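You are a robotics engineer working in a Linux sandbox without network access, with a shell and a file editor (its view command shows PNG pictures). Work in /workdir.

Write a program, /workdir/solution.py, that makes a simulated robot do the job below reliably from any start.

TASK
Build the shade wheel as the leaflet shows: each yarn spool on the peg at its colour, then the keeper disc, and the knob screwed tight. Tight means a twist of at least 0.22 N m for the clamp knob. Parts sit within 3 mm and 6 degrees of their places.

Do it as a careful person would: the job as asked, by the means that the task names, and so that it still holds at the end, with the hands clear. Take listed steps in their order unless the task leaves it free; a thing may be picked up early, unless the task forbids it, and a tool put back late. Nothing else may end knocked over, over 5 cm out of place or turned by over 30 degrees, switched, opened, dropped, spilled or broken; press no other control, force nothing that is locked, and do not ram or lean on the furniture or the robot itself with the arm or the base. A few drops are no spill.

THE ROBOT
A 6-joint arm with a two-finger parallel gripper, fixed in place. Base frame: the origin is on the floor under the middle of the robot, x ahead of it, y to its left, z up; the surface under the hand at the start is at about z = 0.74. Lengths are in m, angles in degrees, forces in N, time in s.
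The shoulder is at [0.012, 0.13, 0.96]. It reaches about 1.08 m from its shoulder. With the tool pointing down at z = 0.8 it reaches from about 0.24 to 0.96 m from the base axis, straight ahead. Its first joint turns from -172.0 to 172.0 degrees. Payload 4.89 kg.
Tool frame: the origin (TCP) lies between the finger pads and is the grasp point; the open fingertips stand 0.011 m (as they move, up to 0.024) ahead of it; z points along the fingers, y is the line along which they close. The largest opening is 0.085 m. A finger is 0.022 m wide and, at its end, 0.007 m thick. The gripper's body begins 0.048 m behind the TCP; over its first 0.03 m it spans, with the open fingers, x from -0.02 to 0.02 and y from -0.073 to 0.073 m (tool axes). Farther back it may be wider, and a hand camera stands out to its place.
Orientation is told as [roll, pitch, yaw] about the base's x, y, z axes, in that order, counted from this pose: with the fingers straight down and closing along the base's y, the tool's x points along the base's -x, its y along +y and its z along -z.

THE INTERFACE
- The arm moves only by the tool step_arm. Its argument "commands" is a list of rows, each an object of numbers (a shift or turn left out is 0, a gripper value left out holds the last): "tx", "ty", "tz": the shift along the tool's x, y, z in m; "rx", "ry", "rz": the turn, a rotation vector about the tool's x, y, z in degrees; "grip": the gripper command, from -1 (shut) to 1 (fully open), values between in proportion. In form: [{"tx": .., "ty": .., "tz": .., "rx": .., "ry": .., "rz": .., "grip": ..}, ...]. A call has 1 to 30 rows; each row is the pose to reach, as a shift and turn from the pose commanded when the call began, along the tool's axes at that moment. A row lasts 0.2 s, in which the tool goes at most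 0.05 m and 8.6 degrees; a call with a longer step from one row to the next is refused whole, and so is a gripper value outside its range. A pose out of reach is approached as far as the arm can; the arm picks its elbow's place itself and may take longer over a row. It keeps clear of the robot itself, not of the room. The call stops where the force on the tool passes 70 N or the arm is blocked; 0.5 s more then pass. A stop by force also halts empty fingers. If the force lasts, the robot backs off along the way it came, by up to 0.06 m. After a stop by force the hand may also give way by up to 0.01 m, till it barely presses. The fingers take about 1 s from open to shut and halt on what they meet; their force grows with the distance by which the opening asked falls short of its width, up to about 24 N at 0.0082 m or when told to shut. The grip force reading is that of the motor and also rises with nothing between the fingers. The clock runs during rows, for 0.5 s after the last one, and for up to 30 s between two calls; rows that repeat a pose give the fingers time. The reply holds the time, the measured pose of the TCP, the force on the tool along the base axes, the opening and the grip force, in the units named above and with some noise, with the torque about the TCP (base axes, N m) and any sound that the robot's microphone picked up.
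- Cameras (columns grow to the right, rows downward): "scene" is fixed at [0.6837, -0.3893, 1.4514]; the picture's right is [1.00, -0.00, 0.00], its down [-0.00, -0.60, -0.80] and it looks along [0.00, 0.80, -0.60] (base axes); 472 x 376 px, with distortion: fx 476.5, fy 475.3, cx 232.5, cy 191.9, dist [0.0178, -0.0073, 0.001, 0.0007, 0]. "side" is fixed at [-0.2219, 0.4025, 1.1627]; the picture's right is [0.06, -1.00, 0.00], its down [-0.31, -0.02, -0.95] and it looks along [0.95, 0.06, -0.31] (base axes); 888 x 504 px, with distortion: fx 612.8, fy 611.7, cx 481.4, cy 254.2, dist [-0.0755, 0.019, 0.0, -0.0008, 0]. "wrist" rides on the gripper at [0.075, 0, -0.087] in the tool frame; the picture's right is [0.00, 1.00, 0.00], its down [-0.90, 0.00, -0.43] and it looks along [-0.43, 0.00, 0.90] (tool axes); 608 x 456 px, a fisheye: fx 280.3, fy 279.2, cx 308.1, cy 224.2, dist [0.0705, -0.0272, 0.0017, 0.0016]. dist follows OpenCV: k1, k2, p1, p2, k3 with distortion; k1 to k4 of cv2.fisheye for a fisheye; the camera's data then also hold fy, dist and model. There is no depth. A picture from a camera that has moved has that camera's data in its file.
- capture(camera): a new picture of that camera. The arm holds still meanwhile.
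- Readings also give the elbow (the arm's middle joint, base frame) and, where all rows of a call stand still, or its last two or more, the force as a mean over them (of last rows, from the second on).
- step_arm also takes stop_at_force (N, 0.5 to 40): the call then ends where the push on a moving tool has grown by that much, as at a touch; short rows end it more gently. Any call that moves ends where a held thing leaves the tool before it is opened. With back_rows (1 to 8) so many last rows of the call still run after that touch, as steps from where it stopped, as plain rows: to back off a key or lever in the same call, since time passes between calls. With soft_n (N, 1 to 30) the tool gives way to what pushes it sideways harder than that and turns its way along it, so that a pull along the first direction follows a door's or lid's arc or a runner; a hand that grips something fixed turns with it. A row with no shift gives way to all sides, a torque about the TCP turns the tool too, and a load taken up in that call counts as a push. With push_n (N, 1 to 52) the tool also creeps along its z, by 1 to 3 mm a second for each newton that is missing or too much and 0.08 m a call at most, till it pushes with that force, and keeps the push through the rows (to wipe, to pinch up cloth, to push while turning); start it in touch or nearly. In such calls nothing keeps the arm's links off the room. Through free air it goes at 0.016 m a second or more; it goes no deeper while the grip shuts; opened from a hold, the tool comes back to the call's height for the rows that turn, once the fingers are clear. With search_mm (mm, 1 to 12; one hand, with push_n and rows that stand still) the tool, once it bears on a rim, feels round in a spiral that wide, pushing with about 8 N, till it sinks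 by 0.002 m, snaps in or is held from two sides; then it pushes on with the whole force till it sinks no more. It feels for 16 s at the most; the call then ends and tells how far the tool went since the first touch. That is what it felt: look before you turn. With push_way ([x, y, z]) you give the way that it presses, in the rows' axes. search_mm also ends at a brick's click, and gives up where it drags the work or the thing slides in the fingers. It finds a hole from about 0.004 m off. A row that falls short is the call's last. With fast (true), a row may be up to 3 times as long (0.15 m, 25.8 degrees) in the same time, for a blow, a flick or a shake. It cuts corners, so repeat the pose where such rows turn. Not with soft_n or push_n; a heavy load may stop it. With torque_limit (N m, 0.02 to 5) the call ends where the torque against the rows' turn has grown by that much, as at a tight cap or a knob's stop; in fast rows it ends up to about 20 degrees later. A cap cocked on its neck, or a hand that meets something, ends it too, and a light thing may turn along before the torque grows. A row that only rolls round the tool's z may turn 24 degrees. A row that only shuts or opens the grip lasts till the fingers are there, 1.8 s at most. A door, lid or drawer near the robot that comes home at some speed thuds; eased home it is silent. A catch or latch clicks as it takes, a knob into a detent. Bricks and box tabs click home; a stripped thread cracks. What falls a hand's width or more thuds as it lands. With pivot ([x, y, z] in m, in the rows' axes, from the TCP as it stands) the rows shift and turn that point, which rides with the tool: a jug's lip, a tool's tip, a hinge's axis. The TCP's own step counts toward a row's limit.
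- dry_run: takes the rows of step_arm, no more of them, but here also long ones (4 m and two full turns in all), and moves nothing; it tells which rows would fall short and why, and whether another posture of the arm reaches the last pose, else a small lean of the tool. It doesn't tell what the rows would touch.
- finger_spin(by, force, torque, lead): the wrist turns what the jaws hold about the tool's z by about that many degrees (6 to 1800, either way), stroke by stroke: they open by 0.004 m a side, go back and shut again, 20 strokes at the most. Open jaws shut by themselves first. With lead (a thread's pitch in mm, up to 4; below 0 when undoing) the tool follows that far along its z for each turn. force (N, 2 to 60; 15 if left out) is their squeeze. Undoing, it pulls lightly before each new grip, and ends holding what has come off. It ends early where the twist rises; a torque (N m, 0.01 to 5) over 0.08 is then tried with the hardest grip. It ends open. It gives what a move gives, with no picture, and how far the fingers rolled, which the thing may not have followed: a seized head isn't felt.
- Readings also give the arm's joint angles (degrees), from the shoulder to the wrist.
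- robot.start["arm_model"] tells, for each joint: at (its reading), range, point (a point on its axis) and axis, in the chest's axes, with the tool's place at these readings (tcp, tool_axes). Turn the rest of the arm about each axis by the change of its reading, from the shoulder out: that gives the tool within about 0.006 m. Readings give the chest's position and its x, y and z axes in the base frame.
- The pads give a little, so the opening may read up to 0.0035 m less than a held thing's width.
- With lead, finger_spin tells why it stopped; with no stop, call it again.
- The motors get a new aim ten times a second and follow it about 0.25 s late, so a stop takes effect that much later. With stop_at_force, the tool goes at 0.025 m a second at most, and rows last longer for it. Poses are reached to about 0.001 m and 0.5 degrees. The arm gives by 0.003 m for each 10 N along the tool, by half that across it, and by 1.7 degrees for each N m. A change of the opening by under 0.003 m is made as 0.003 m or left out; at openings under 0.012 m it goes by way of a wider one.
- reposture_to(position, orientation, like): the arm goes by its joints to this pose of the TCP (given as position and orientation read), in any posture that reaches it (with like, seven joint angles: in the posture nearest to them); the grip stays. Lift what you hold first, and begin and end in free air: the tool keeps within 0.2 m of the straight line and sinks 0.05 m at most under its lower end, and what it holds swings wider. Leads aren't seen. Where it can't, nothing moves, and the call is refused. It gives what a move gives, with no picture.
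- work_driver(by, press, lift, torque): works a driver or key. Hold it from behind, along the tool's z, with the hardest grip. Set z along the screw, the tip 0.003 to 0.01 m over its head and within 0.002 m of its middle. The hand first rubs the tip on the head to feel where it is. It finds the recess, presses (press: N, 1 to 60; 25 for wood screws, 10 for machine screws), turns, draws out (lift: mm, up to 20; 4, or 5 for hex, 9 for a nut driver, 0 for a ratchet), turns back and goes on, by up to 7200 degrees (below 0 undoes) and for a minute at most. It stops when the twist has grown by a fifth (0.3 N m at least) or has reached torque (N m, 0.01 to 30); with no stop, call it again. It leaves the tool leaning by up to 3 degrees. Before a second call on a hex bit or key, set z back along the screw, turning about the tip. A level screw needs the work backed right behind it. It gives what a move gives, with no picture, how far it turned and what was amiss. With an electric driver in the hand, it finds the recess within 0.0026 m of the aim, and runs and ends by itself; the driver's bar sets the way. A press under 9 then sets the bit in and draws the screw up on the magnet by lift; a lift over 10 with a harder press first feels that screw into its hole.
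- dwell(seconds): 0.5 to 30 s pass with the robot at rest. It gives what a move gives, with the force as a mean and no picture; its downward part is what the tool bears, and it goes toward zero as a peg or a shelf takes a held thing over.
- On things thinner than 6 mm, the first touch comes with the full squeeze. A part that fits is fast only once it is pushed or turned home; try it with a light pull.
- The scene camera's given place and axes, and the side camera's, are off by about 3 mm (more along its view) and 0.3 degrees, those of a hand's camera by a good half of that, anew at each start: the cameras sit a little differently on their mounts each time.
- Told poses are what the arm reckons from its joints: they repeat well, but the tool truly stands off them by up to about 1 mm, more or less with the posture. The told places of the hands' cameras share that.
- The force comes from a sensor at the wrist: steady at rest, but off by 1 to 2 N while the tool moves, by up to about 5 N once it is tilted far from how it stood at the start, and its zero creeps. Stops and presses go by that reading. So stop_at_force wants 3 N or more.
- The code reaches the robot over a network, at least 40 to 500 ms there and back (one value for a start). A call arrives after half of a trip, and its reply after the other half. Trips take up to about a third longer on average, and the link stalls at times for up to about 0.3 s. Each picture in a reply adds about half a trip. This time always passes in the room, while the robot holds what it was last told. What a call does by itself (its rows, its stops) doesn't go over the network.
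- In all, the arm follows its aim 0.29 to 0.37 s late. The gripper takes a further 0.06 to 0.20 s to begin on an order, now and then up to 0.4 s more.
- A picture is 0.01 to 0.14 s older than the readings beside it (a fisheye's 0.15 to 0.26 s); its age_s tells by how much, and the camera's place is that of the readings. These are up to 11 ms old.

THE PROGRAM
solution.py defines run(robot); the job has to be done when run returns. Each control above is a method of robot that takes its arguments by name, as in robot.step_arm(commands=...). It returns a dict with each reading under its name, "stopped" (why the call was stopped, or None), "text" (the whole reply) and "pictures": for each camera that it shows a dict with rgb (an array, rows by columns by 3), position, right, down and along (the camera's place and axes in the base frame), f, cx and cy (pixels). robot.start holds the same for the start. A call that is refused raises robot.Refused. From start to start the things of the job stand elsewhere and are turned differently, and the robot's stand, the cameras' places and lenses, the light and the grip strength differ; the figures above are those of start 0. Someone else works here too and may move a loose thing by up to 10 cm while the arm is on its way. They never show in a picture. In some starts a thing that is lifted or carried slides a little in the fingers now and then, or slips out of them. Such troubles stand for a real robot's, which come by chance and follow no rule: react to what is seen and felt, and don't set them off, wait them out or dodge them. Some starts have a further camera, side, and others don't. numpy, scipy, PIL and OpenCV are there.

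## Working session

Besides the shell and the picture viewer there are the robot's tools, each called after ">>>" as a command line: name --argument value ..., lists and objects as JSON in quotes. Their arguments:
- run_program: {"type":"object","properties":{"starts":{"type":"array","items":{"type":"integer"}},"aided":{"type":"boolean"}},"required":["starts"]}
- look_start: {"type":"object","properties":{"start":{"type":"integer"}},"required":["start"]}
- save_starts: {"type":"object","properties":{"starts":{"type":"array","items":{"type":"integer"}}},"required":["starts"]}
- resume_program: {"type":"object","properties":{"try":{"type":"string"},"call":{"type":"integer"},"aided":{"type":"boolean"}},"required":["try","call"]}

Start 0 reads:
clock: 0.0
position: [0.5138, 0.3093, 1.0635]
orientation: [-0.1, 0.1, 0.0]
ft_force: [0.0, 0.0, 0.0]
moment: [0.0, 0.0, 0.0]
grip_width: 0.0851
grip_force: 0.1
joint angles: [20.2, 6.6, 0.0, 94.7, 101.1, 90.1, 20.2]
elbow: [0.103, 0.023, 1.3819]
chest position: [-0.0001, 0.0, 0.9601]
chest axes: [[1.0, 0.0, 0.0], [0.0, 1.0, 0.0], [0.0, 0.0, 1.0]]
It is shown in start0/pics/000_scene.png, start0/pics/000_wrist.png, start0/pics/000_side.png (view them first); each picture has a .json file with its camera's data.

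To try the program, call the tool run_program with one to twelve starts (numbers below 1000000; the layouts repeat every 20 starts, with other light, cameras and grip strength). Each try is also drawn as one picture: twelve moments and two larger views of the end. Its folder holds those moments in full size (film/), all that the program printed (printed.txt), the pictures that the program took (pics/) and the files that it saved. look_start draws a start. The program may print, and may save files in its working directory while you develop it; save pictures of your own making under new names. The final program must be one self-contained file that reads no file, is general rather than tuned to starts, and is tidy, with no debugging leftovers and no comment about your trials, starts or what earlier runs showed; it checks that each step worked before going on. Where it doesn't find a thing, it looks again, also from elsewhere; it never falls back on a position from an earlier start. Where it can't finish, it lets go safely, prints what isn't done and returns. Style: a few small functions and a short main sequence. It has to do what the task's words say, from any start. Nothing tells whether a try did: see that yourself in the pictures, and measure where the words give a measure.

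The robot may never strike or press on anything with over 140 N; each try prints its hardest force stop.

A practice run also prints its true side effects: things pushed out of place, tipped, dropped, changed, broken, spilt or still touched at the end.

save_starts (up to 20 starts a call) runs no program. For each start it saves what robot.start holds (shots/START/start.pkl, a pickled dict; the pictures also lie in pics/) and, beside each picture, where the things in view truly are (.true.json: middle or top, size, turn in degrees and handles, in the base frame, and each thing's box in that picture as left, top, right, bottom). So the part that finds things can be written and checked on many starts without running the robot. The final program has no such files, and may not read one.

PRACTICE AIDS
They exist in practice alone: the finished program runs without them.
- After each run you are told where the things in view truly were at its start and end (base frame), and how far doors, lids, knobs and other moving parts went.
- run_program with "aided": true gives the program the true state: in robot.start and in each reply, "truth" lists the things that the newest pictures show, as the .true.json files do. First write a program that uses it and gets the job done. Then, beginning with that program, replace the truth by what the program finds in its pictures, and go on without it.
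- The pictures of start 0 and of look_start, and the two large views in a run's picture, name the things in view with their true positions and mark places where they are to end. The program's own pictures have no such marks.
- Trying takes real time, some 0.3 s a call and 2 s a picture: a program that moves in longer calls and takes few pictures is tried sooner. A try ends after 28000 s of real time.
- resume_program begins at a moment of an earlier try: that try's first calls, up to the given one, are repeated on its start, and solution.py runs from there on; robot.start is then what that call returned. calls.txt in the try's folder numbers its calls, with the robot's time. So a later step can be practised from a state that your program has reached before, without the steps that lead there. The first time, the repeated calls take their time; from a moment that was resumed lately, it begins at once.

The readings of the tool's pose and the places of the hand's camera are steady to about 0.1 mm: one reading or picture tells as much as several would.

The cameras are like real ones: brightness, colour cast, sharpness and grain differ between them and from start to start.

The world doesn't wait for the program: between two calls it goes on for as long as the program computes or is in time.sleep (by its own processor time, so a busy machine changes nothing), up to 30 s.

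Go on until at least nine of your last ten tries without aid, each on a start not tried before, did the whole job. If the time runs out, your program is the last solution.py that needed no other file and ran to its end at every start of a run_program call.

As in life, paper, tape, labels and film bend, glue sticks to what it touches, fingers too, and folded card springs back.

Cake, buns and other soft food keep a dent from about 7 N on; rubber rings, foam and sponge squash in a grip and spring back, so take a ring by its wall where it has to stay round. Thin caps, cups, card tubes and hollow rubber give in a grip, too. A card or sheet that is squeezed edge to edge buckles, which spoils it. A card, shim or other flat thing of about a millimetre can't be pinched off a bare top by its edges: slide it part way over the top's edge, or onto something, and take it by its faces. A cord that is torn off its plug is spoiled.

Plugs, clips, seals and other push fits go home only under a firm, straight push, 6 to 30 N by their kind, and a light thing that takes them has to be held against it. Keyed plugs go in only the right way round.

```bash
cd /workdir; ls -laR . | head -50; for f in start0/pics/*.json; do echo $f; cat $f; echo; done; nproc; python3 -V; python3 -c "import cv2, scipy, numpy; print(cv2.__version__, scipy.__version__, numpy.__version__)"
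```

```text
.:
total 16
drwxr-xr-x  4 agent agent 4096 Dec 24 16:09 .
drwxr-xr-x 22 root  root  4096 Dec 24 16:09 ..
drwxr-xr-x  2 agent agent 4096 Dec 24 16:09 pics
drwxr-xr-x  3 agent agent 4096 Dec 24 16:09 start0

./pics:
total 8
drwxr-xr-x 2 agent agent 4096 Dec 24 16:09 .
drwxr-xr-x 4 agent agent 4096 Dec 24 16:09 ..

./start0:
total 12
drwxr-xr-x 3 agent agent 4096 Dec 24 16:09 .
drwxr-xr-x 4 agent agent 4096 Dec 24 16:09 ..
drwxr-xr-x 2 agent agent 4096 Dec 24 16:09 pics

./start0/pics:
total 1344
drwxr-xr-x 2 agent agent   4096 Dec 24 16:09 .
drwxr-xr-x 3 agent agent   4096 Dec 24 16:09 ..
-rw-r--r-- 1 agent agent    272 Jan  1  1970 000_scene.json
-rw-r--r-- 1 agent agent 281164 Jan  1  1970 000_scene.png
-rw-r--r-- 1 agent agent    274 Jan  1  1970 000_side.json
-rw-r--r-- 1 agent agent 655718 Jan  1  1970 000_side.png
-rw-r--r-- 1 agent agent    272 Jan  1  1970 000_wrist.json
-rw-r--r-- 1 agent agent 412215 Jan  1  1970 000_wrist.png
start0/pics/000_scene.json
{"position": [0.6837, -0.3893, 1.4514], "right": [1.0, -0.0012, 0.0], "down": [-0.0007, -0.5992, -0.8006], "along": [0.001, 0.8006, -0.5992], "f": 476.5, "cx": 232.5, "cy": 191.9, "fy": 475.3, "dist": [0.0178, -0.0073, 0.001, 0.0007, 0], "model": "radial", "age_s": 0.063}
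start0/pics/000_side.json
{"position": [-0.2219, 0.4025, 1.1627], "right": [0.0585, -0.9983, 0.0], "down": [-0.3123, -0.0183, -0.9498], "along": [0.9482, 0.0556, -0.3128], "f": 612.8, "cx": 481.4, "cy": 254.2, "fy": 611.7, "dist": [-0.0755, 0.019, 0.0, -0.0008, 0], "model": "radial", "age_s": 0.047}
start0/pics/000_wrist.json
{"position": [0.4384, 0.3094, 1.1515], "right": [0.0006, 1.0, -0.0021], "down": [0.9032, 0.0003, 0.4292], "along": [0.4292, -0.0021, -0.9032], "f": 280.3, "cx": 308.1, "cy": 224.2, "fy": 279.2, "dist": [0.0705, -0.0272, 0.0017, 0.0016], "model": "fisheye", "age_s": 0.229}
2
Python 3.13.15
4.12.0 1.16.1 2.3.5
```

View /workdir/start0/pics/000_scene.png

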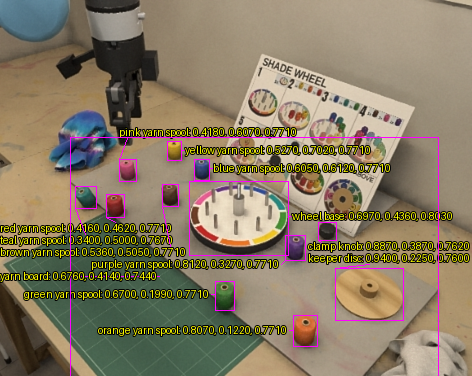

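View /workdir/start0/pics/000_wrist.png

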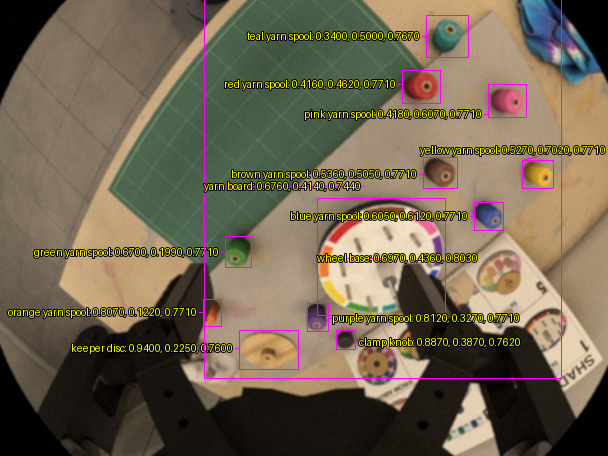

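View /workdir/start0/pics/000_side.png

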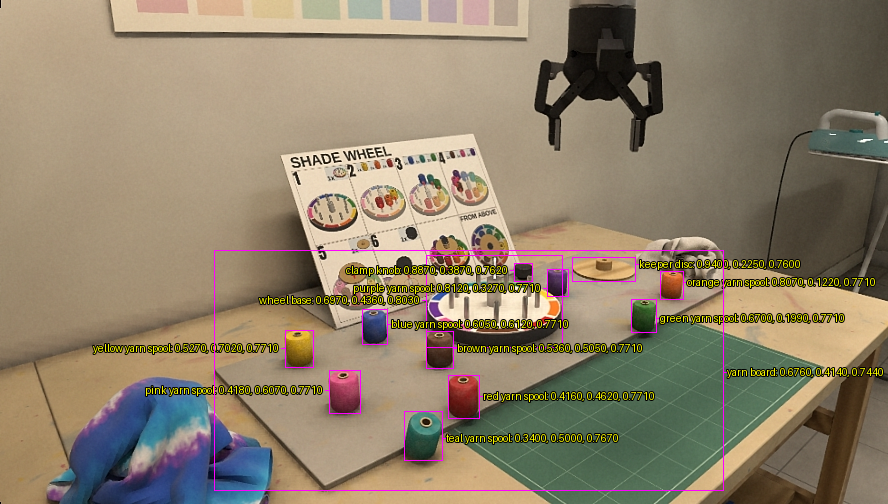

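>>> save_starts --starts '[0,1,2,3,4,5,6,7,8,9,10,11,12,13,14,15,16,17,18,19]'

```text
shots/0: start.pkl, pics/000_scene.true.json, pics/000_wrist.true.json, pics/000_side.true.json
shots/1: start.pkl, pics/000_scene.true.json, pics/000_wrist.true.json, pics/000_side.true.json
shots/2: start.pkl, pics/000_scene.true.json, pics/000_wrist.true.json, pics/000_side.true.json
shots/3: start.pkl, pics/000_scene.true.json, pics/000_wrist.true.json, pics/000_side.true.json
shots/4: start.pkl, pics/000_scene.true.json, pics/000_wrist.true.json, pics/000_side.true.json
shots/5: start.pkl, pics/000_scene.true.json, pics/000_wrist.true.json, pics/000_side.true.json
shots/6: start.pkl, pics/000_scene.true.json, pics/000_wrist.true.json, pics/000_side.true.json
shots/7: start.pkl, pics/000_scene.true.json, pics/000_wrist.true.json, pics/000_side.true.json
shots/8: start.pkl, pics/000_scene.true.json, pics/000_wrist.true.json, pics/000_side.true.json
shots/9: start.pkl, pics/000_scene.true.json, pics/000_wrist.true.json, pics/000_side.true.json
shots/10: start.pkl, pics/000_scene.true.json, pics/000_wrist.true.json, pics/000_side.true.json
shots/11: start.pkl, pics/000_scene.true.json, pics/000_wrist.true.json, pics/000_side.true.json
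shots/12: start.pkl, pics/000_scene.true.json, pics/000_wrist.true.json, pics/000_side.true.json
shots/13: start.pkl, pics/000_scene.true.json, pics/000_wrist.true.json, pics/000_side.true.json
shots/14: start.pkl, pics/000_scene.true.json, pics/000_wrist.true.json, pics/000_side.true.json
shots/15: start.pkl, pics/000_scene.true.json, pics/000_wrist.true.json, pics/000_side.true.json
shots/16: start.pkl, pics/000_scene.true.json, pics/000_wrist.true.json, pics/000_side.true.json
shots/17: start.pkl, pics/000_scene.true.json, pics/000_wrist.true.json, pics/000_side.true.json
shots/18: start.pkl, pics/000_scene.true.json, pics/000_wrist.true.json, pics/000_side.true.json
shots/19: start.pkl, pics/000_scene.true.json, pics/000_wrist.true.json, pics/000_side.true.json
```

```bash
cd /workdir; ls shots/0 shots/0/pics; cat shots/0/pics/000_scene.true.json; echo; python3 -c "
import pickle
s=pickle.load(open('shots/0/start.pkl','rb'))
for k,v in s.items():
    if k=='pictures':
        for c,p in v.items():
            print(c,{a:(b if a!='rgb' else b.shape) for a,b in p.items()})
    else: print(k,repr(v))
"
```

```text
shots/0:
pics
start.pkl

shots/0/pics:
000_scene.json
000_scene.png
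000_scene.true.json
000_side.json
000_side.png
000_side.true.json
000_wrist.json
000_wrist.png
000_wrist.true.json
{"time_s": 0.0, "things": [{"name": "wheel base", "centre": [0.697, 0.436, 0.803], "size": [0.22, 0.22, 0.108], "yaw": -45.0, "tilt": 0, "foot_top_z": [0.749, 0.857], "box": [189, 181, 288, 255]}, {"name": "red yarn spool", "centre": [0.416, 0.462, 0.771], "size": [0.036, 0.036, 0.045], "yaw": 166.0, "tilt": 0, "foot_top_z": [0.749, 0.794], "box": [106, 194, 124, 217]}, {"name": "orange yarn spool", "centre": [0.807, 0.122, 0.771], "size": [0.036, 0.036, 0.045], "yaw": 145.0, "tilt": 0, "foot_top_z": [0.749, 0.794], "box": [293, 315, 317, 346]}, {"name": "yellow yarn spool", "centre": [0.527, 0.702, 0.771], "size": [0.036, 0.036, 0.045], "yaw": 0.0, "tilt": 0, "foot_top_z": [0.749, 0.794], "box": [167, 141, 181, 160]}, {"name": "green yarn spool", "centre": [0.67, 0.199, 0.771], "size": [0.036, 0.036, 0.045], "yaw": -90.0, "tilt": 0, "foot_top_z": [0.749, 0.794], "box": [215, 281, 234, 310]}, {"name": "teal yarn spool", "centre": [0.34, 0.5, 0.767], "size": [0.036, 0.036, 0.045], "yaw": 60.0, "tilt": 18, "foot_top_z": [0.739, 0.795], "box": [75, 186, 96, 208]}, {"name": "blue yarn spool", "centre": [0.605, 0.612, 0.771], "size": [0.036, 0.036, 0.045], "yaw": 135.0, "tilt": 0, "foot_top_z": [0.749, 0.794], "box": [194, 159, 209, 180]}, {"name": "purple yarn spool", "centre": [0.812, 0.327, 0.771], "size": [0.036, 0.036, 0.045], "yaw": 57.0, "tilt": 0, "foot_top_z": [0.749, 0.794], "box": [285, 235, 305, 260]}, {"name": "pink yarn spool", "centre": [0.418, 0.607, 0.771], "size": [0.036, 0.036, 0.045], "yaw": -12.0, "tilt": 0, "foot_top_z": [0.749, 0.794], "box": [119, 159, 136, 181]}, {"name": "brown yarn spool", "centre": [0.536, 0.505, 0.771], "size": [0.036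, 0.036, 0.045], "yaw": -103.0, "tilt": 0, "foot_top_z": [0.749, 0.794], "box": [162, 184, 178, 206]}, {"name": "keeper disc", "centre": [0.94, 0.225, 0.76], "size": [0.124, 0.124, 0.023], "yaw": -47.0, "tilt": 0, "foot_top_z": [0.749, 0.772], "box": [335, 268, 403, 320]}, {"name": "clamp knob", "centre": [0.887, 0.387, 0.762], "size": [0.036, 0.036, 0.027], "yaw": 108.0, "tilt": 0, "foot_top_z": [0.749, 0.776], "box": [318, 222, 336, 240]}, {"name": "yarn board", "centre": [0.676, 0.414, 0.744], "size": [0.82, 0.32, 0.009], "yaw": -45.0, "tilt": 0, "foot_top_z": [0.74, 0.749], "box": [70, 137, 438, 385]}]}
stopped None
text 'clock: 0.0\nposition: [0.5138, 0.3093, 1.0635]\norientation: [-0.1, 0.1, 0.0]\nft_force: [0.0, 0.0, 0.0]\nmoment: [0.0, 0.0, 0.0]\ngrip_width: 0.0851\ngrip_force: 0.1\njoint angles: [20.2, 6.6, 0.0, 94.7, 101.1, 90.1, 20.2]\nelbow: [0.103, 0.023, 1.3819]\nchest position: [-0.0001, 0.0, 0.9601]\nchest axes: [[1.0, 0.0, 0.0], [0.0, 1.0, 0.0], [0.0, 0.0, 1.0]]'
clock 0.0
position [0.5138, 0.3093, 1.0635]
orientation [-0.1, 0.1, 0.0]
ft_force [0.0, 0.0, 0.0]
moment [0.0, 0.0, 0.0]
grip_width 0.0851
grip_force 0.1
joint angles [20.2, 6.6, 0.0, 94.7, 101.1, 90.1, 20.2]
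elbow [0.103, 0.023, 1.3819]
chest position [-0.0001, 0.0, 0.9601]
chest axes [[1.0, 0.0, 0.0], [0.0, 1.0, 0.0], [0.0, 0.0, 1.0]]
scene {'position': array([ 0.6837, -0.3893,  1.4514]), 'right': array([ 1.    , -0.0012,  0.    ]), 'down': array([-7.000e-04, -5.992e-01, -8.006e-01]), 'along': array([ 0.001 ,  0.8006, -0.5992]), 'f': 476.5, 'cx': 232.5, 'cy': 191.9, 'fy': 475.3, 'dist': array([ 0.0178, -0.0073,  0.001 ,  0.0007,  0.    ]), 'model': 'radial', 'age_s': 0.063, 'rgb': (376, 472, 3)}
wrist {'position': array([0.4384, 0.3094, 1.1515]), 'right': array([ 6.0e-04,  1.0e+00, -2.1e-03]), 'down': array([9.032e-01, 3.000e-04, 4.292e-01]), 'along': array([ 0.4292, -0.0021, -0.9032]), 'f': 280.3, 'cx': 308.1, 'cy': 224.2, 'fy': 279.2, 'dist': array([ 0.0705, -0.0272,  0.0017,  0.0016]), 'model': 'fisheye', 'age_s': 0.229, 'rgb': (456, 608, 3)}
side {'position': array([-0.2219,  0.4025,  1.1627]), 'right': array([ 0.0585, -0.9983,  0.    ]), 'down': array([-0.3123, -0.0183, -0.9498]), 'along': array([ 0.9482,  0.0556, -0.3128]), 'f': 612.8, 'cx': 481.4, 'cy': 254.2, 'fy': 611.7, 'dist': array([-0.0755,  0.019 ,  0.    , -0.0008,  0.    ]), 'model': 'radial', 'age_s': 0.047, 'rgb': (504, 888, 3)}
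arm_model {'at': [20.17, 6.59, 0.0, 94.67, 101.14, 90.06, 20.2], 'range': [[-170.0, 170.0], [-95.0, 112.0], [0.0, 0.0], [2.0, 164.0], [-66.0, 273.0], [-170.0, 170.0], [-175.0, 175.0]], 'point': [[0.06, 0.0, 0.0], [0.0124, 0.1295, 0.0], [0.0124, 0.1295, 0.0], [0.1033, 0.0234, 0.4222], [0.4642, 0.156, 0.3457], [0.4204, 0.2752, 0.3457], [0.5142, 0.3095, 0.2455]], 'axis': [[0.0, 0.0, 1.0], [-0.3449, 0.9387, 0.0], [0.0, 0.0, 0.0], [-0.3449, 0.9387, 0.0], [0.3449, -0.9387, 0.0], [-0.9387, -0.3449, 0.0019], [-0.0014, -0.0017, -1.0]], 'slides': [False, False, False, False, False, False, False], 'tcp': [0.5139, 0.3093, 0.1035], 'tool_axes': [[-1.0, 0.0004, 0.0014], [0.0004, 1.0, -0.0017], [-0.0014, -0.0017, -1.0]]}
```

```bash
cd /workdir; cat > /tmp/a.py <<'E'
import pickle, json, glob
for i in range(20):
    s=pickle.load(open(f'shots/{i}/start.pkl','rb'))
    print('==',i,s['position'],s['orientation'],s['joint angles'],s['chest position'], s['arm_model']['point'][1])
    for c,p in s['pictures'].items():
        print('   ',c,p['rgb'].shape,p['position'],p['along'],p['f'],p['model'])
    T={}
    for f in glob.glob(f'shots/{i}/pics/*.true.json'):
        for t in json.load(open(f))['things']: T.setdefault(t['name'],t)
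    for n,t in T.items(): print('      ',n,t['centre'],t['size'],t['yaw'],t['tilt'],t['foot_top_z'])
E
python3 /tmp/a.py
```

```text
== 0 [0.5138, 0.3093, 1.0635] [-0.1, 0.1, 0.0] [20.2, 6.6, 0.0, 94.7, 101.1, 90.1, 20.2] [-0.0001, 0.0, 0.9601] [0.0124, 0.1295, 0.0]
    scene (376, 472, 3) [ 0.6837 -0.3893  1.4514] [ 0.001   0.8006 -0.5992] 476.5 radial
    wrist (456, 608, 3) [0.4384 0.3094 1.1515] [ 0.4292 -0.0021 -0.9032] 280.3 fisheye
    side (504, 888, 3) [-0.2219  0.4025  1.1627] [ 0.9482  0.0556 -0.3128] 612.8 radial
       wheel base [0.697, 0.436, 0.803] [0.22, 0.22, 0.108] -45.0 0 [0.749, 0.857]
       red yarn spool [0.416, 0.462, 0.771] [0.036, 0.036, 0.045] 166.0 0 [0.749, 0.794]
       orange yarn spool [0.807, 0.122, 0.771] [0.036, 0.036, 0.045] 145.0 0 [0.749, 0.794]
       yellow yarn spool [0.527, 0.702, 0.771] [0.036, 0.036, 0.045] 0.0 0 [0.749, 0.794]
       green yarn spool [0.67, 0.199, 0.771] [0.036, 0.036, 0.045] -90.0 0 [0.749, 0.794]
       teal yarn spool [0.34, 0.5, 0.767] [0.036, 0.036, 0.045] 60.0 18 [0.739, 0.795]
       blue yarn spool [0.605, 0.612, 0.771] [0.036, 0.036, 0.045] 135.0 0 [0.749, 0.794]
       purple yarn spool [0.812, 0.327, 0.771] [0.036, 0.036, 0.045] 57.0 0 [0.749, 0.794]
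       pink yarn spool [0.418, 0.607, 0.771] [0.036, 0.036, 0.045] -12.0 0 [0.749, 0.794]
       brown yarn spool [0.536, 0.505, 0.771] [0.036, 0.036, 0.045] -103.0 0 [0.749, 0.794]
       keeper disc [0.94, 0.225, 0.76] [0.124, 0.124, 0.023] -47.0 0 [0.749, 0.772]
       clamp knob [0.887, 0.387, 0.762] [0.036, 0.036, 0.027] 108.0 0 [0.749, 0.776]
       yarn board [0.676, 0.414, 0.744] [0.82, 0.32, 0.009] -45.0 0 [0.74, 0.749]
== 1 [0.3435, 0.4286, 1.06] [0.0, 0.0, 0.1] [41.4, 1.7, 0.0, 100.5, 102.2, 90.0, 41.3] [-0.0, 0.0002, 0.9601] [-0.0313, 0.1035, 0.0]
    scene (376, 472, 3) [ 0.8367 -0.2703  1.4681] [-0.3325  0.686  -0.6472] 417.7 radial
    wrist (456, 608, 3) [0.2681 0.4282 1.1479] [ 4.316e-01 -3.000e-04 -9.021e-01] 280.3 fisheye
    side (504, 888, 3) [-0.2214  0.7935  1.2554] [ 0.8057 -0.4188 -0.4189] 609.2 radial
       wheel base [0.514, 0.398, 0.803] [0.22, 0.22, 0.108] -44.0 0 [0.749, 0.857]
       red yarn spool [0.337, 0.485, 0.771] [0.036, 0.036, 0.045] 135.0 0 [0.749, 0.794]
       orange yarn spool [0.726, 0.136, 0.771] [0.036, 0.036, 0.045] 124.0 0 [0.749, 0.794]
       yellow yarn spool [0.363, 0.711, 0.771] [0.036, 0.036, 0.045] -125.0 0 [0.749, 0.794]
       green yarn spool [0.561, 0.216, 0.771] [0.036, 0.036, 0.045] 155.0 0 [0.749, 0.794]
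       teal yarn spool [0.199, 0.436, 0.762] [0.036, 0.036, 0.045] 162.0 0 [0.74, 0.785]
       blue yarn spool [0.456, 0.616, 0.771] [0.036, 0.036, 0.045] -52.0 0 [0.749, 0.794]
       purple yarn spool [0.634, 0.277, 0.771] [0.036, 0.036, 0.045] -149.0 0 [0.749, 0.794]
       pink yarn spool [0.313, 0.575, 0.771] [0.036, 0.036, 0.045] -14.0 0 [0.749, 0.794]
       brown yarn spool [0.4, 0.549, 0.771] [0.036, 0.036, 0.045] 135.0 0 [0.749, 0.794]
       keeper disc [0.782, 0.238, 0.76] [0.124, 0.124, 0.023] 135.0 0 [0.749, 0.772]
       clamp knob [0.729, 0.354, 0.762] [0.036, 0.036, 0.027] 135.0 0 [0.749, 0.776]
       yarn board [0.535, 0.414, 0.744] [0.82, 0.32, 0.009] -45.0 0 [0.74, 0.749]
== 2 [0.4138, 0.3927, 1.107] [0.0, -0.1, -0.1] [33.3, 2.8, 0.0, 92.5, 95.3, 90.0, 33.4] [-0.0001, -0.0001, 0.96] [-0.0158, 0.1153, 0.0]
    scene (376, 472, 3) [ 0.7797 -0.4213  1.3782] [-0.1241  0.8194 -0.5597] 425.3 radial
    wrist (456, 608, 3) [0.3383 0.393  1.1949] [ 0.4326  0.0011 -0.9016] 280.3 fisheye
    side (504, 888, 3) [-0.1035  0.743   1.2269] [ 0.8409 -0.3606 -0.4035] 578.5 radial
       wheel base [0.662, 0.4, 0.803] [0.22, 0.22, 0.108] -45.0 0 [0.749, 0.857]
       red yarn spool [0.443, 0.45, 0.771] [0.036, 0.036, 0.045] 135.0 0 [0.749, 0.794]
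       orange yarn spool [0.791, 0.057, 0.771] [0.036, 0.036, 0.045] 112.0 0 [0.749, 0.794]
       yellow yarn spool [0.614, 0.719, 0.762] [0.036, 0.036, 0.045] -123.0 0 [0.74, 0.785]
       green yarn spool [0.519, 0.23, 0.762] [0.036, 0.036, 0.045] 59.0 0 [0.74, 0.785]
       teal yarn spool [0.36, 0.552, 0.771] [0.036, 0.036, 0.045] 21.0 0 [0.749, 0.794]
       blue yarn spool [0.604, 0.59, 0.771] [0.036, 0.036, 0.045] -118.0 0 [0.749, 0.794]
       purple yarn spool [0.752, 0.247, 0.771] [0.036, 0.036, 0.045] -88.0 0 [0.749, 0.794]
       pink yarn spool [0.413, 0.594, 0.771] [0.036, 0.036, 0.045] 140.0 0 [0.749, 0.794]
       brown yarn spool [0.506, 0.479, 0.771] [0.036, 0.036, 0.045] 116.0 0 [0.749, 0.794]
       keeper disc [0.893, 0.19, 0.76] [0.124, 0.124, 0.023] -159.0 0 [0.749, 0.772]
       clamp knob [0.835, 0.319, 0.762] [0.036, 0.036, 0.027] 135.0 0 [0.749, 0.776]
       yarn board [0.641, 0.379, 0.744] [0.82, 0.32, 0.009] -45.0 0 [0.74, 0.749]
== 3 [0.4272, -0.253, 1.0417] [0.0, 0.0, 0.0] [-52.1, -7.3, 0.0, 111.8, 104.4, 90.0, -52.0] [-0.0001, 0.0001, 0.9599] [0.1688, 0.0849, 0.0]
    scene (376, 472, 3) [0.032  0.4387 1.4993] [ 0.6129 -0.4262 -0.6654] 489.5 radial
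    wrist (456, 608, 3) [ 0.3519 -0.2526  1.1292] [ 4.312e-01  9.000e-04 -9.023e-01] 280.3 fisheye
    side (504, 888, 3) [0.1568 1.0514 1.3658] [ 0.3668 -0.848  -0.3825] 681.3 radial
       wheel base [0.585, -0.05, 0.803] [0.22, 0.22, 0.108] 93.0 0 [0.749, 0.857]
       red yarn spool [0.482, 0.137, 0.771] [0.036, 0.036, 0.045] -108.0 0 [0.749, 0.794]
       orange yarn spool [0.475, -0.3, 0.771] [0.036, 0.036, 0.045] 154.0 0 [0.749, 0.794]
       yellow yarn spool [0.762, 0.278, 0.771] [0.036, 0.036, 0.045] -18.0 0 [0.749, 0.794]
       green yarn spool [0.56, -0.268, 0.771] [0.036, 0.036, 0.045] -136.0 0 [0.749, 0.794]
       teal yarn spool [0.476, 0.254, 0.771] [0.036, 0.036, 0.045] 154.0 0 [0.749, 0.794]
       blue yarn spool [0.721, 0.126, 0.771] [0.036, 0.036, 0.045] 157.0 0 [0.749, 0.794]
       purple yarn spool [0.637, -0.268, 0.771] [0.036, 0.036, 0.045] 117.0 0 [0.749, 0.794]
       pink yarn spool [0.637, 0.295, 0.771] [0.036, 0.036, 0.045] -164.0 0 [0.749, 0.794]
       brown yarn spool [0.636, 0.123, 0.771] [0.036, 0.036, 0.045] -120.0 0 [0.749, 0.794]
       keeper disc [0.658, -0.403, 0.76] [0.124, 0.124, 0.023] 176.0 0 [0.749, 0.772]
       clamp knob [0.701, -0.234, 0.762] [0.036, 0.036, 0.027] -71.0 0 [0.749, 0.776]
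       yarn board [0.621, -0.085, 0.744] [0.82, 0.32, 0.009] -90.0 0 [0.74, 0.749]Traceback (most recent call last):
  File "/tmp/a.py", line 10, in <module>
    for n,t in T.items(): print('      ',n,t['centre'],t['size'],t['yaw'],t['tilt'],t['foot_top_z'])
                                                       ~^^^^^^^^
KeyError: 'size'
```

```bash
cd /workdir; cat > /tmp/a.py <<'E'
import pickle, json, glob, numpy as np
for i in range(20):
    s=pickle.load(open(f'shots/{i}/start.pkl','rb'))
    print('==',i,s['position'],s['orientation'],s['joint angles'], list(s['pictures']), s['pictures']['scene']['position'])
    T={}
    for f in glob.glob(f'shots/{i}/pics/*.true.json'):
        for t in json.load(open(f))['things']: T.setdefault(t['name'],t)
    o=[]
    for n,t in T.items():
        if 'size' not in t: o.append(str(t)); continue
        if 'spool' in n:
            o.append(f"{n.split()[0]}:{t['centre'][0]:.2f},{t['centre'][1]:.2f},{t['foot_top_z'][1]}"+(f" TILT{t['tilt']}" if t['tilt'] else '')+('' if t['size']==[0.036,0.036,0.045] else str(t['size'])))
        else: o.append(f"{n}:{t['centre']} {t['size']} {t['yaw']} {t['tilt']}")
    print('   ','; '.join(o))
E
python3 /tmp/a.py
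```

```text
== 0 [0.5138, 0.3093, 1.0635] [-0.1, 0.1, 0.0] [20.2, 6.6, 0.0, 94.7, 101.1, 90.1, 20.2] ['scene', 'wrist', 'side'] [ 0.6837 -0.3893  1.4514]
    wheel base:[0.697, 0.436, 0.803] [0.22, 0.22, 0.108] -45.0 0; red:0.42,0.46,0.794; orange:0.81,0.12,0.794; yellow:0.53,0.70,0.794; green:0.67,0.20,0.794; teal:0.34,0.50,0.795 TILT18; blue:0.60,0.61,0.794; purple:0.81,0.33,0.794; pink:0.42,0.61,0.794; brown:0.54,0.51,0.794; keeper disc:[0.94, 0.225, 0.76] [0.124, 0.124, 0.023] -47.0 0; clamp knob:[0.887, 0.387, 0.762] [0.036, 0.036, 0.027] 108.0 0; yarn board:[0.676, 0.414, 0.744] [0.82, 0.32, 0.009] -45.0 0
== 1 [0.3435, 0.4286, 1.06] [0.0, 0.0, 0.1] [41.4, 1.7, 0.0, 100.5, 102.2, 90.0, 41.3] ['scene', 'wrist', 'side'] [ 0.8367 -0.2703  1.4681]
    wheel base:[0.514, 0.398, 0.803] [0.22, 0.22, 0.108] -44.0 0; red:0.34,0.48,0.794; orange:0.73,0.14,0.794; yellow:0.36,0.71,0.794; green:0.56,0.22,0.794; teal:0.20,0.44,0.785; blue:0.46,0.62,0.794; purple:0.63,0.28,0.794; pink:0.31,0.57,0.794; brown:0.40,0.55,0.794; keeper disc:[0.782, 0.238, 0.76] [0.124, 0.124, 0.023] 135.0 0; clamp knob:[0.729, 0.354, 0.762] [0.036, 0.036, 0.027] 135.0 0; yarn board:[0.535, 0.414, 0.744] [0.82, 0.32, 0.009] -45.0 0
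== 2 [0.4138, 0.3927, 1.107] [0.0, -0.1, -0.1] [33.3, 2.8, 0.0, 92.5, 95.3, 90.0, 33.4] ['scene', 'wrist', 'side'] [ 0.7797 -0.4213  1.3782]
    wheel base:[0.662, 0.4, 0.803] [0.22, 0.22, 0.108] -45.0 0; red:0.44,0.45,0.794; orange:0.79,0.06,0.794; yellow:0.61,0.72,0.785; green:0.52,0.23,0.785; teal:0.36,0.55,0.794; blue:0.60,0.59,0.794; purple:0.75,0.25,0.794; pink:0.41,0.59,0.794; brown:0.51,0.48,0.794; keeper disc:[0.893, 0.19, 0.76] [0.124, 0.124, 0.023] -159.0 0; clamp knob:[0.835, 0.319, 0.762] [0.036, 0.036, 0.027] 135.0 0; yarn board:[0.641, 0.379, 0.744] [0.82, 0.32, 0.009] -45.0 0
== 3 [0.4272, -0.253, 1.0417] [0.0, 0.0, 0.0] [-52.1, -7.3, 0.0, 111.8, 104.4, 90.0, -52.0] ['scene', 'wrist', 'side'] [0.032  0.4387 1.4993]
    wheel base:[0.585, -0.05, 0.803] [0.22, 0.22, 0.108] 93.0 0; red:0.48,0.14,0.794; orange:0.47,-0.30,0.794; yellow:0.76,0.28,0.794; green:0.56,-0.27,0.794; teal:0.48,0.25,0.794; blue:0.72,0.13,0.794; purple:0.64,-0.27,0.794; pink:0.64,0.29,0.794; brown:0.64,0.12,0.794; keeper disc:[0.658, -0.403, 0.76] [0.124, 0.124, 0.023] 176.0 0; clamp knob:[0.701, -0.234, 0.762] [0.036, 0.036, 0.027] -71.0 0; yarn board:[0.621, -0.085, 0.744] [0.82, 0.32, 0.009] -90.0 0; {'name': 'bandana', 'centre': [0.586, -0.56, 0.765], 'corners': [[0.492, -0.507, 0.747], [0.52, -0.603, 0.772], [0.708, -0.566, 0.741], [0.666, -0.513, 0.741]], 'top_z': 0.816, 'own_corners': [[0.565, -0.58, 0.741], [0.492, -0.507, 0.747], [0.572, -0.609, 0.765], [0.708, -0.566, 0.741]], 'lies_open': 0.17, 'box': [99, 200, 174, 302]}
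== 4 [0.1542, 0.4487, 1.147] [0.0, 0.0, 0.0] [61.2, -7.2, 0.0, 96.2, 89.0, 90.0, 61.1] ['scene', 'wrist', 'side'] [-0.0794  0.6658  1.5355]
    wheel base:[0.662, 0.471, 0.803] [0.22, 0.22, 0.108] -45.0 0; red:0.40,0.48,0.794; orange:0.82,0.19,0.794; yellow:0.48,0.78,0.794; green:0.64,0.23,0.794; teal:0.36,0.53,0.794; blue:0.54,0.65,0.794; purple:0.77,0.32,0.794; pink:0.44,0.63,0.794; brown:0.51,0.58,0.794; keeper disc:[0.888, 0.273, 0.76] [0.124, 0.124, 0.023] 135.0 0; clamp knob:[0.849, 0.417, 0.762] [0.036, 0.036, 0.027] -96.0 0
== 5 [0.0484, 0.4797, 1.1225] [0.1, 0.0, 0.0] [75.2, -4.2, 0.0, 97.0, 92.9, 90.0, 75.2] ['scene', 'wrist', 'side'] [ 0.8339 -0.6249  1.7729]
    wheel base:[0.627, 0.436, 0.803] [0.22, 0.22, 0.108] -45.0 0; red:0.36,0.45,0.794; orange:0.65,0.11,0.794 TILT16; yellow:0.44,0.71,0.794; green:0.49,0.23,0.785; teal:0.26,0.57,0.794; blue:0.53,0.65,0.794; purple:0.72,0.25,0.794; pink:0.39,0.60,0.794; brown:0.48,0.50,0.794; keeper disc:[0.874, 0.229, 0.76] [0.124, 0.124, 0.023] -60.0 0; clamp knob:[0.787, 0.388, 0.762] [0.036, 0.036, 0.027] -127.0 0
== 6 [0.0394, 0.5767, 1.0874] [0.0, 0.0, 0.0] [78.6, 9.8, 0.0, 87.4, 97.3, 90.0, 78.6] ['scene', 'wrist', 'side'] [ 0.5849 -0.329   1.4797]
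    wheel base:[0.591, 0.471, 0.803] [0.22, 0.22, 0.108] -45.0 0; red:0.35,0.54,0.794; orange:0.61,0.08,0.785; yellow:0.54,0.77,0.779 TILT90; green:0.52,0.29,0.794; teal:0.31,0.58,0.794; blue:0.53,0.65,0.794; purple:0.69,0.32,0.794; pink:0.35,0.66,0.794; brown:0.43,0.55,0.794; keeper disc:[0.817, 0.273, 0.76] [0.124, 0.124, 0.023] 135.0 0; clamp knob:[0.725, 0.389, 0.762] [0.036, 0.036, 0.027] -48.0 0; {'name': 'tie-dyed t-shirt', 'centre': [0.163, 0.795, 0.772], 'corners': [[0.113, 0.678, 0.748], [0.201, 0.693, 0.742], [0.183, 0.915, 0.743], [0.127, 0.902, 0.744]], 'top_z': 0.851, 'own_corners': [[0.104, 0.848, 0.741], [0.161, 0.802, 0.741], [0.128, 0.691, 0.741], [0.179, 0.888, 0.741]], 'lies_open': 0.21, 'neck': [0.206, 0.719, 0.745], 'box': [367, 174, 487, 280]}
== 7 [0.0908, 0.4712, 1.0442] [0.0, 0.0, 0.0] [69.8, -3.6, 0.0, 108.1, 104.5, 90.0, 69.8] ['scene', 'wrist', 'side'] [ 0.7299 -0.2154  1.6287]
    wheel base:[0.627, 0.436, 0.803] [0.22, 0.22, 0.108] -45.0 0; red:0.40,0.54,0.794; orange:0.74,0.10,0.794; yellow:0.49,0.66,0.794; green:0.54,0.19,0.779 TILT90; teal:0.30,0.51,0.794; blue:0.54,0.58,0.794; purple:0.75,0.31,0.794; pink:0.38,0.66,0.794; brown:0.47,0.55,0.794; keeper disc:[0.853, 0.238, 0.76] [0.124, 0.124, 0.023] 135.0 0; clamp knob:[0.811, 0.336, 0.762] [0.036, 0.036, 0.027] -42.0 0; {'name': 'tie-dyed t-shirt', 'centre': [0.198, 0.76, 0.772], 'corners': [[0.148, 0.643, 0.748], [0.237, 0.658, 0.742], [0.219, 0.88, 0.743], [0.163, 0.867, 0.744]], 'top_z': 0.851, 'own_corners': [[0.139, 0.813, 0.741], [0.196, 0.767, 0.741], [0.163, 0.655, 0.741], [0.214, 0.853, 0.741]], 'lies_open': 0.21, 'neck': [0.241, 0.684, 0.745], 'box': [415, 172, 534, 288]}
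== 8 [0.5234, 0.3059, 1.0728] [0.0, 0.0, 0.0] [19.5, 7.1, 0.0, 92.8, 99.9, 90.0, 19.4] ['scene', 'wrist', 'side'] [ 0.6097 -0.4166  1.4564]
    wheel base:[0.641, 0.402, 0.803] [0.22, 0.22, 0.108] 45.0 0; red:0.35,0.37,0.783 TILT90; orange:0.71,0.10,0.794; yellow:0.51,0.64,0.794; green:0.62,0.20,0.794; teal:0.33,0.44,0.796 TILT17; blue:0.58,0.61,0.794; purple:0.77,0.22,0.794; pink:0.38,0.61,0.794; brown:0.49,0.54,0.794; keeper disc:[0.909, 0.197, 0.76] [0.124, 0.124, 0.023] 149.0 0; clamp knob:[0.866, 0.332, 0.762] [0.036, 0.036, 0.027] 48.0 0; yarn board:[0.641, 0.379, 0.744] [0.82, 0.32, 0.009] -45.0 0
== 9 [0.0475, 0.5583, 1.1167] [0.0, 0.0, 0.0] [77.4, 6.9, 0.0, 86.5, 93.4, 90.0, 77.4] ['scene', 'wrist', 'side'] [ 0.8468 -0.1967  1.6754]
    wheel base:[0.662, 0.4, 0.803] [0.22, 0.22, 0.108] -45.0 0; red:0.46,0.48,0.794; orange:0.78,0.17,0.794; yellow:0.50,0.65,0.794; green:0.62,0.15,0.795 TILT18; teal:0.28,0.42,0.785; blue:0.56,0.59,0.794; purple:0.72,0.25,0.794; pink:0.38,0.63,0.794; brown:0.53,0.54,0.794; keeper disc:[0.888, 0.202, 0.76] [0.124, 0.124, 0.023] 135.0 0; clamp knob:[0.808, 0.308, 0.762] [0.036, 0.036, 0.027] -124.0 0; {'name': 'tie-dyed t-shirt', 'centre': [0.234, 0.724, 0.772], 'corners': [[0.184, 0.607, 0.748], [0.272, 0.623, 0.742], [0.254, 0.845, 0.743], [0.198, 0.832, 0.744]], 'top_z': 0.851, 'own_corners': [[0.174, 0.777, 0.741], [0.231, 0.732, 0.741], [0.199, 0.62, 0.741], [0.249, 0.817, 0.741]], 'lies_open': 0.21, 'neck': [0.277, 0.649, 0.745], 'box': [333, 203, 449, 299]}
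== 10 [0.5463, 0.2735, 1.0982] [0.0, 0.0, 0.1] [15.5, 7.0, 0.0, 89.1, 96.1, 90.0, 15.4] ['scene', 'wrist', 'side'] [-0.2457  0.6143  1.4765]
    wheel base:[0.52, 0.471, 0.803] [0.22, 0.22, 0.108] -45.0 0; red:0.19,0.46,0.785; orange:0.60,0.20,0.794; yellow:0.32,0.74,0.794; green:0.43,0.23,0.783 TILT90; teal:0.15,0.61,0.794; blue:0.43,0.67,0.794; purple:0.61,0.31,0.794; pink:0.28,0.67,0.794; brown:0.38,0.55,0.794; keeper disc:[0.762, 0.238, 0.76] [0.124, 0.124, 0.023] 42.0 0; clamp knob:[0.685, 0.419, 0.762] [0.036, 0.036, 0.027] 132.0 0; yarn board:[0.499, 0.45, 0.744] [0.82, 0.32, 0.009] -45.0 0
== 11 [0.0884, 0.4643, 1.055] [0.0, 0.0, 0.0] [69.7, -5.0, 0.0, 107.7, 102.7, 90.0, 69.8] ['scene', 'wrist', 'side'] [ 0.557  -0.385   1.4671]
    wheel base:[0.556, 0.436, 0.803] [0.22, 0.22, 0.108] -45.0 0; red:0.33,0.52,0.794; orange:0.68,0.14,0.794; yellow:0.35,0.72,0.794; green:0.50,0.24,0.794; teal:0.24,0.56,0.794; blue:0.46,0.65,0.794; purple:0.66,0.27,0.794; pink:0.27,0.62,0.794; brown:0.40,0.51,0.794; keeper disc:[0.796, 0.228, 0.76] [0.124, 0.124, 0.023] 147.0 0; clamp knob:[0.723, 0.337, 0.762] [0.036, 0.036, 0.027] -160.0 0; {'name': 'tie-dyed t-shirt', 'centre': [0.128, 0.76, 0.772], 'corners': [[0.078, 0.643, 0.748], [0.166, 0.658, 0.742], [0.148, 0.88, 0.743], [0.092, 0.867, 0.744]], 'top_z': 0.851, 'own_corners': [[0.068, 0.813, 0.741], [0.125, 0.767, 0.741], [0.093, 0.655, 0.741], [0.143, 0.853, 0.741]], 'lies_open': 0.21, 'neck': [0.171, 0.684, 0.745], 'box': [423, 127, 547, 244]}
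== 12 [0.0921, 0.6311, 1.039] [0.0, 0.0, 0.0] [74.8, 18.4, 0.0, 83.6, 102.0, 90.0, 74.9] ['scene', 'wrist', 'side'] [ 0.8066 -0.2401  1.5594]
    wheel base:[0.614, 0.418, 0.803] [0.22, 0.22, 0.108] -135.0 0; red:0.40,0.51,0.794; orange:0.76,0.17,0.794; yellow:0.56,0.82,0.779 TILT90; green:0.66,0.22,0.794; teal:0.33,0.63,0.794; blue:0.59,0.68,0.794; purple:0.77,0.32,0.794; pink:0.38,0.67,0.794; brown:0.53,0.58,0.794; keeper disc:[0.876, 0.258, 0.76] [0.124, 0.124, 0.023] -16.0 0; clamp knob:[0.812, 0.38, 0.762] [0.036, 0.036, 0.027] 80.0 0; {'name': 'tie-dyed t-shirt', 'centre': [0.234, 0.795, 0.772], 'corners': [[0.184, 0.678, 0.748], [0.272, 0.693, 0.742], [0.254, 0.915, 0.743], [0.198, 0.902, 0.744]], 'top_z': 0.851, 'own_corners': [[0.174, 0.848, 0.741], [0.231, 0.802, 0.741], [0.199, 0.691, 0.741], [0.249, 0.888, 0.741]], 'lies_open': 0.21, 'neck': [0.277, 0.719, 0.745], 'box': [336, 194, 473, 305]}
== 13 [0.2602, 0.4321, 1.0773] [0.0, 0.0, 0.0] [48.8, -4.0, 0.0, 103.5, 99.5, 90.0, 48.8] ['scene', 'wrist', 'side'] [ 0.6621 -0.2132  1.6753]
    wheel base:[0.626, 0.365, 0.803] [0.22, 0.22, 0.108] -45.0 0; red:0.38,0.48,0.794; orange:0.69,0.13,0.794; yellow:0.43,0.69,0.794; green:0.60,0.16,0.794; teal:0.25,0.48,0.794; blue:0.53,0.51,0.794; purple:0.73,0.22,0.794; pink:0.35,0.58,0.794; brown:0.46,0.47,0.794; keeper disc:[0.838, 0.146, 0.76] [0.124, 0.124, 0.023] -125.0 0; clamp knob:[0.815, 0.32, 0.762] [0.036, 0.036, 0.027] -37.0 0; {'name': 'tie-dyed t-shirt', 'centre': [0.198, 0.689, 0.772], 'corners': [[0.148, 0.572, 0.748], [0.237, 0.587, 0.742], [0.219, 0.809, 0.743], [0.163, 0.796, 0.744]], 'top_z': 0.851, 'own_corners': [[0.139, 0.742, 0.741], [0.196, 0.696, 0.741], [0.163, 0.584, 0.741], [0.214, 0.782, 0.741]], 'lies_open': 0.21, 'neck': [0.241, 0.613, 0.745],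 'box': [397, 55, 539, 177]}
== 14 [0.3668, 0.5246, 1.0583] [0.0, 0.0, -0.2] [47.0, 14.6, 0.0, 85.8, 100.4, 90.1, 47.1] ['scene', 'wrist', 'side'] [ 0.8815 -0.302   1.5259]
    wheel base:[0.621, 0.412, 0.803] [0.22, 0.22, 0.108] 44.0 0; red:0.42,0.42,0.794; orange:0.72,0.14,0.794; yellow:0.52,0.66,0.794; green:0.66,0.17,0.794; teal:0.34,0.46,0.794; blue:0.59,0.60,0.794; purple:0.77,0.25,0.794; pink:0.47,0.59,0.794; brown:0.51,0.51,0.794; keeper disc:[0.911, 0.2, 0.76] [0.124, 0.124, 0.023] -133.0 0; clamp knob:[0.841, 0.363, 0.762] [0.036, 0.036, 0.027] -41.0 0; {'name': 'tie-dyed t-shirt', 'centre': [0.234, 0.724, 0.772], 'corners': [[0.184, 0.607, 0.748], [0.272, 0.623, 0.742], [0.254, 0.845, 0.743], [0.198, 0.832, 0.744]], 'top_z': 0.851, 'own_corners': [[0.174, 0.777, 0.741], [0.231, 0.732, 0.741], [0.199, 0.62, 0.741], [0.249, 0.817, 0.741]], 'lies_open': 0.21, 'neck': [0.277, 0.649, 0.745], 'box': [363, -1, 531, 137]}; yarn board:[0.641, 0.379, 0.744] [0.82, 0.32, 0.009] -45.0 0
== 15 [0.3361, -0.3465, 1.1169] [-0.1, 0.0, 0.1] [-69.0, -9.4, 0.0, 102.4, 93.1, 90.1, -69.1] ['scene', 'wrist', 'side'] [0.1821 0.8558 1.5546]
    wheel base:[0.586, -0.222, 0.803] [0.22, 0.22, 0.108] -90.0 0; red:0.53,0.04,0.794; orange:0.43,-0.44,0.785; yellow:0.69,0.17,0.794; green:0.53,-0.36,0.794; teal:0.48,0.14,0.794; blue:0.76,0.03,0.794; purple:0.61,-0.37,0.794; pink:0.61,0.12,0.794; brown:0.65,0.03,0.794; keeper disc:[0.671, -0.485, 0.76] [0.124, 0.124, 0.023] 90.0 0; clamp knob:[0.716, -0.365, 0.762] [0.036, 0.036, 0.027] 90.0 0
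== 16 [0.5126, -0.2582, 1.0791] [0.0, 0.0, 0.0] [-44.6, 2.3, 0.0, 97.0, 99.3, 90.0, -44.6] ['scene', 'wrist', 'side'] [0.0466 0.4833 1.3967]
    wheel base:[0.651, -0.085, 0.803] [0.22, 0.22, 0.108] -90.0 0; red:0.47,0.13,0.794; orange:0.56,-0.34,0.794; yellow:0.76,0.27,0.794; green:0.48,-0.17,0.794; teal:0.49,0.27,0.794; blue:0.73,0.07,0.794; purple:0.58,-0.26,0.794; pink:0.60,0.24,0.794; brown:0.63,0.13,0.794; keeper disc:[0.671, -0.385, 0.76] [0.124, 0.124, 0.023] 90.0 0; clamp knob:[0.748, -0.233, 0.762] [0.036, 0.036, 0.027] 127.0 0; yarn board:[0.621, -0.085, 0.744] [0.82, 0.32, 0.009] -90.0 0; {'name': 'bandana', 'centre': [0.586, -0.56, 0.765], 'corners': [[0.492, -0.507, 0.747], [0.52, -0.602, 0.772], [0.709, -0.566, 0.741], [0.666, -0.513, 0.741]], 'top_z': 0.816, 'own_corners': [[0.565, -0.58, 0.741], [0.492, -0.507, 0.747], [0.572, -0.609, 0.765], [0.709, -0.566, 0.741]], 'lies_open': 0.17, 'box': [101, 141, 176, 256]}
== 17 [0.4753, 0.4271, 1.1081] [0.0, 0.0, 0.0] [32.8, 12.1, 0.0, 81.6, 93.7, 90.0, 32.8] ['scene', 'wrist', 'side'] [ 0.7937 -0.533   1.8283]
    wheel base:[0.733, 0.4, 0.803] [0.22, 0.22, 0.108] -45.0 0; red:0.45,0.43,0.794; orange:0.80,0.13,0.794; yellow:0.58,0.62,0.794; green:0.68,0.23,0.794; teal:0.33,0.47,0.779 TILT90; blue:0.65,0.59,0.794; purple:0.83,0.28,0.794; pink:0.47,0.58,0.794; brown:0.60,0.49,0.794; keeper disc:[0.959, 0.202, 0.76] [0.124, 0.124, 0.023] 135.0 0; clamp knob:[0.935, 0.342, 0.762] [0.036, 0.036, 0.027] -135.0 0; yarn board:[0.711, 0.379, 0.744] [0.82, 0.32, 0.009] -45.0 0
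== 18 [0.5032, 0.1352, 1.1337] [0.0, 0.0, 0.0] [0.1, -6.5, 0.0, 97.5, 91.0, 90.0, 0.1] ['scene', 'wrist', 'side'] [-0.0882  0.7287  1.4758]
    wheel base:[0.672, 0.477, 0.803] [0.22, 0.22, 0.108] -47.0 0; red:0.33,0.41,0.785; orange:0.79,0.17,0.794; yellow:0.45,0.77,0.794; green:0.63,0.17,0.783 TILT90; teal:0.29,0.61,0.794; blue:0.57,0.65,0.794; purple:0.77,0.32,0.794; pink:0.39,0.70,0.794; brown:0.46,0.58,0.794; keeper disc:[0.888, 0.273, 0.76] [0.124, 0.124, 0.023] 135.0 0; clamp knob:[0.837, 0.425, 0.762] [0.036, 0.036, 0.027] 173.0 0
== 19 [0.3129, 0.3233, 1.1] [0.0, 0.0, 0.1] [32.9, -14.0, 0.0, 108.4, 94.4, 90.0, 32.8] ['scene', 'wrist', 'side'] [-0.12    0.6883  1.3981]
    wheel base:[0.614, 0.394, 0.803] [0.22, 0.22, 0.108] 124.0 0; red:0.41,0.45,0.794; orange:0.74,0.11,0.794; yellow:0.44,0.69,0.794; green:0.67,0.15,0.794; teal:0.34,0.54,0.794; blue:0.58,0.61,0.794; purple:0.74,0.26,0.794; pink:0.37,0.64,0.794; brown:0.50,0.51,0.794; keeper disc:[0.886, 0.202, 0.76] [0.124, 0.124, 0.023] 135.0 0; clamp knob:[0.821, 0.342, 0.762] [0.036, 0.036, 0.027] -8.0 0
```

```bash
cd /workdir; mkdir -p v; cat > /tmp/m.py <<'E'
import pickle, numpy as np, cv2
for cam,cols,per in (('scene',4,12),('wrist',3,9),('side',2,6)):
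    ims=[]
    for i in range(20):
        s=pickle.load(open(f'shots/{i}/start.pkl','rb'))
        im=s['pictures'][cam]['rgb'][:,:,::-1].copy()
        cv2.putText(im,str(i),(5,25),0,0.9,(0,255,255),2)
        ims.append(im)
    for k in range(0,20,per):
        g=ims[k:k+per]
        while len(g)%cols: g.append(np.zeros_like(g[0]))
        cv2.imwrite(f'v/{cam}_{k}.png',np.vstack([np.hstack(g[j:j+cols]) for j in range(0,len(g),cols)]))
E
python3 /tmp/m.py; ls v
```

```text
scene_0.png
scene_12.png
side_0.png
side_12.png
side_18.png
side_6.png
wrist_0.png
wrist_18.png
wrist_9.png
```

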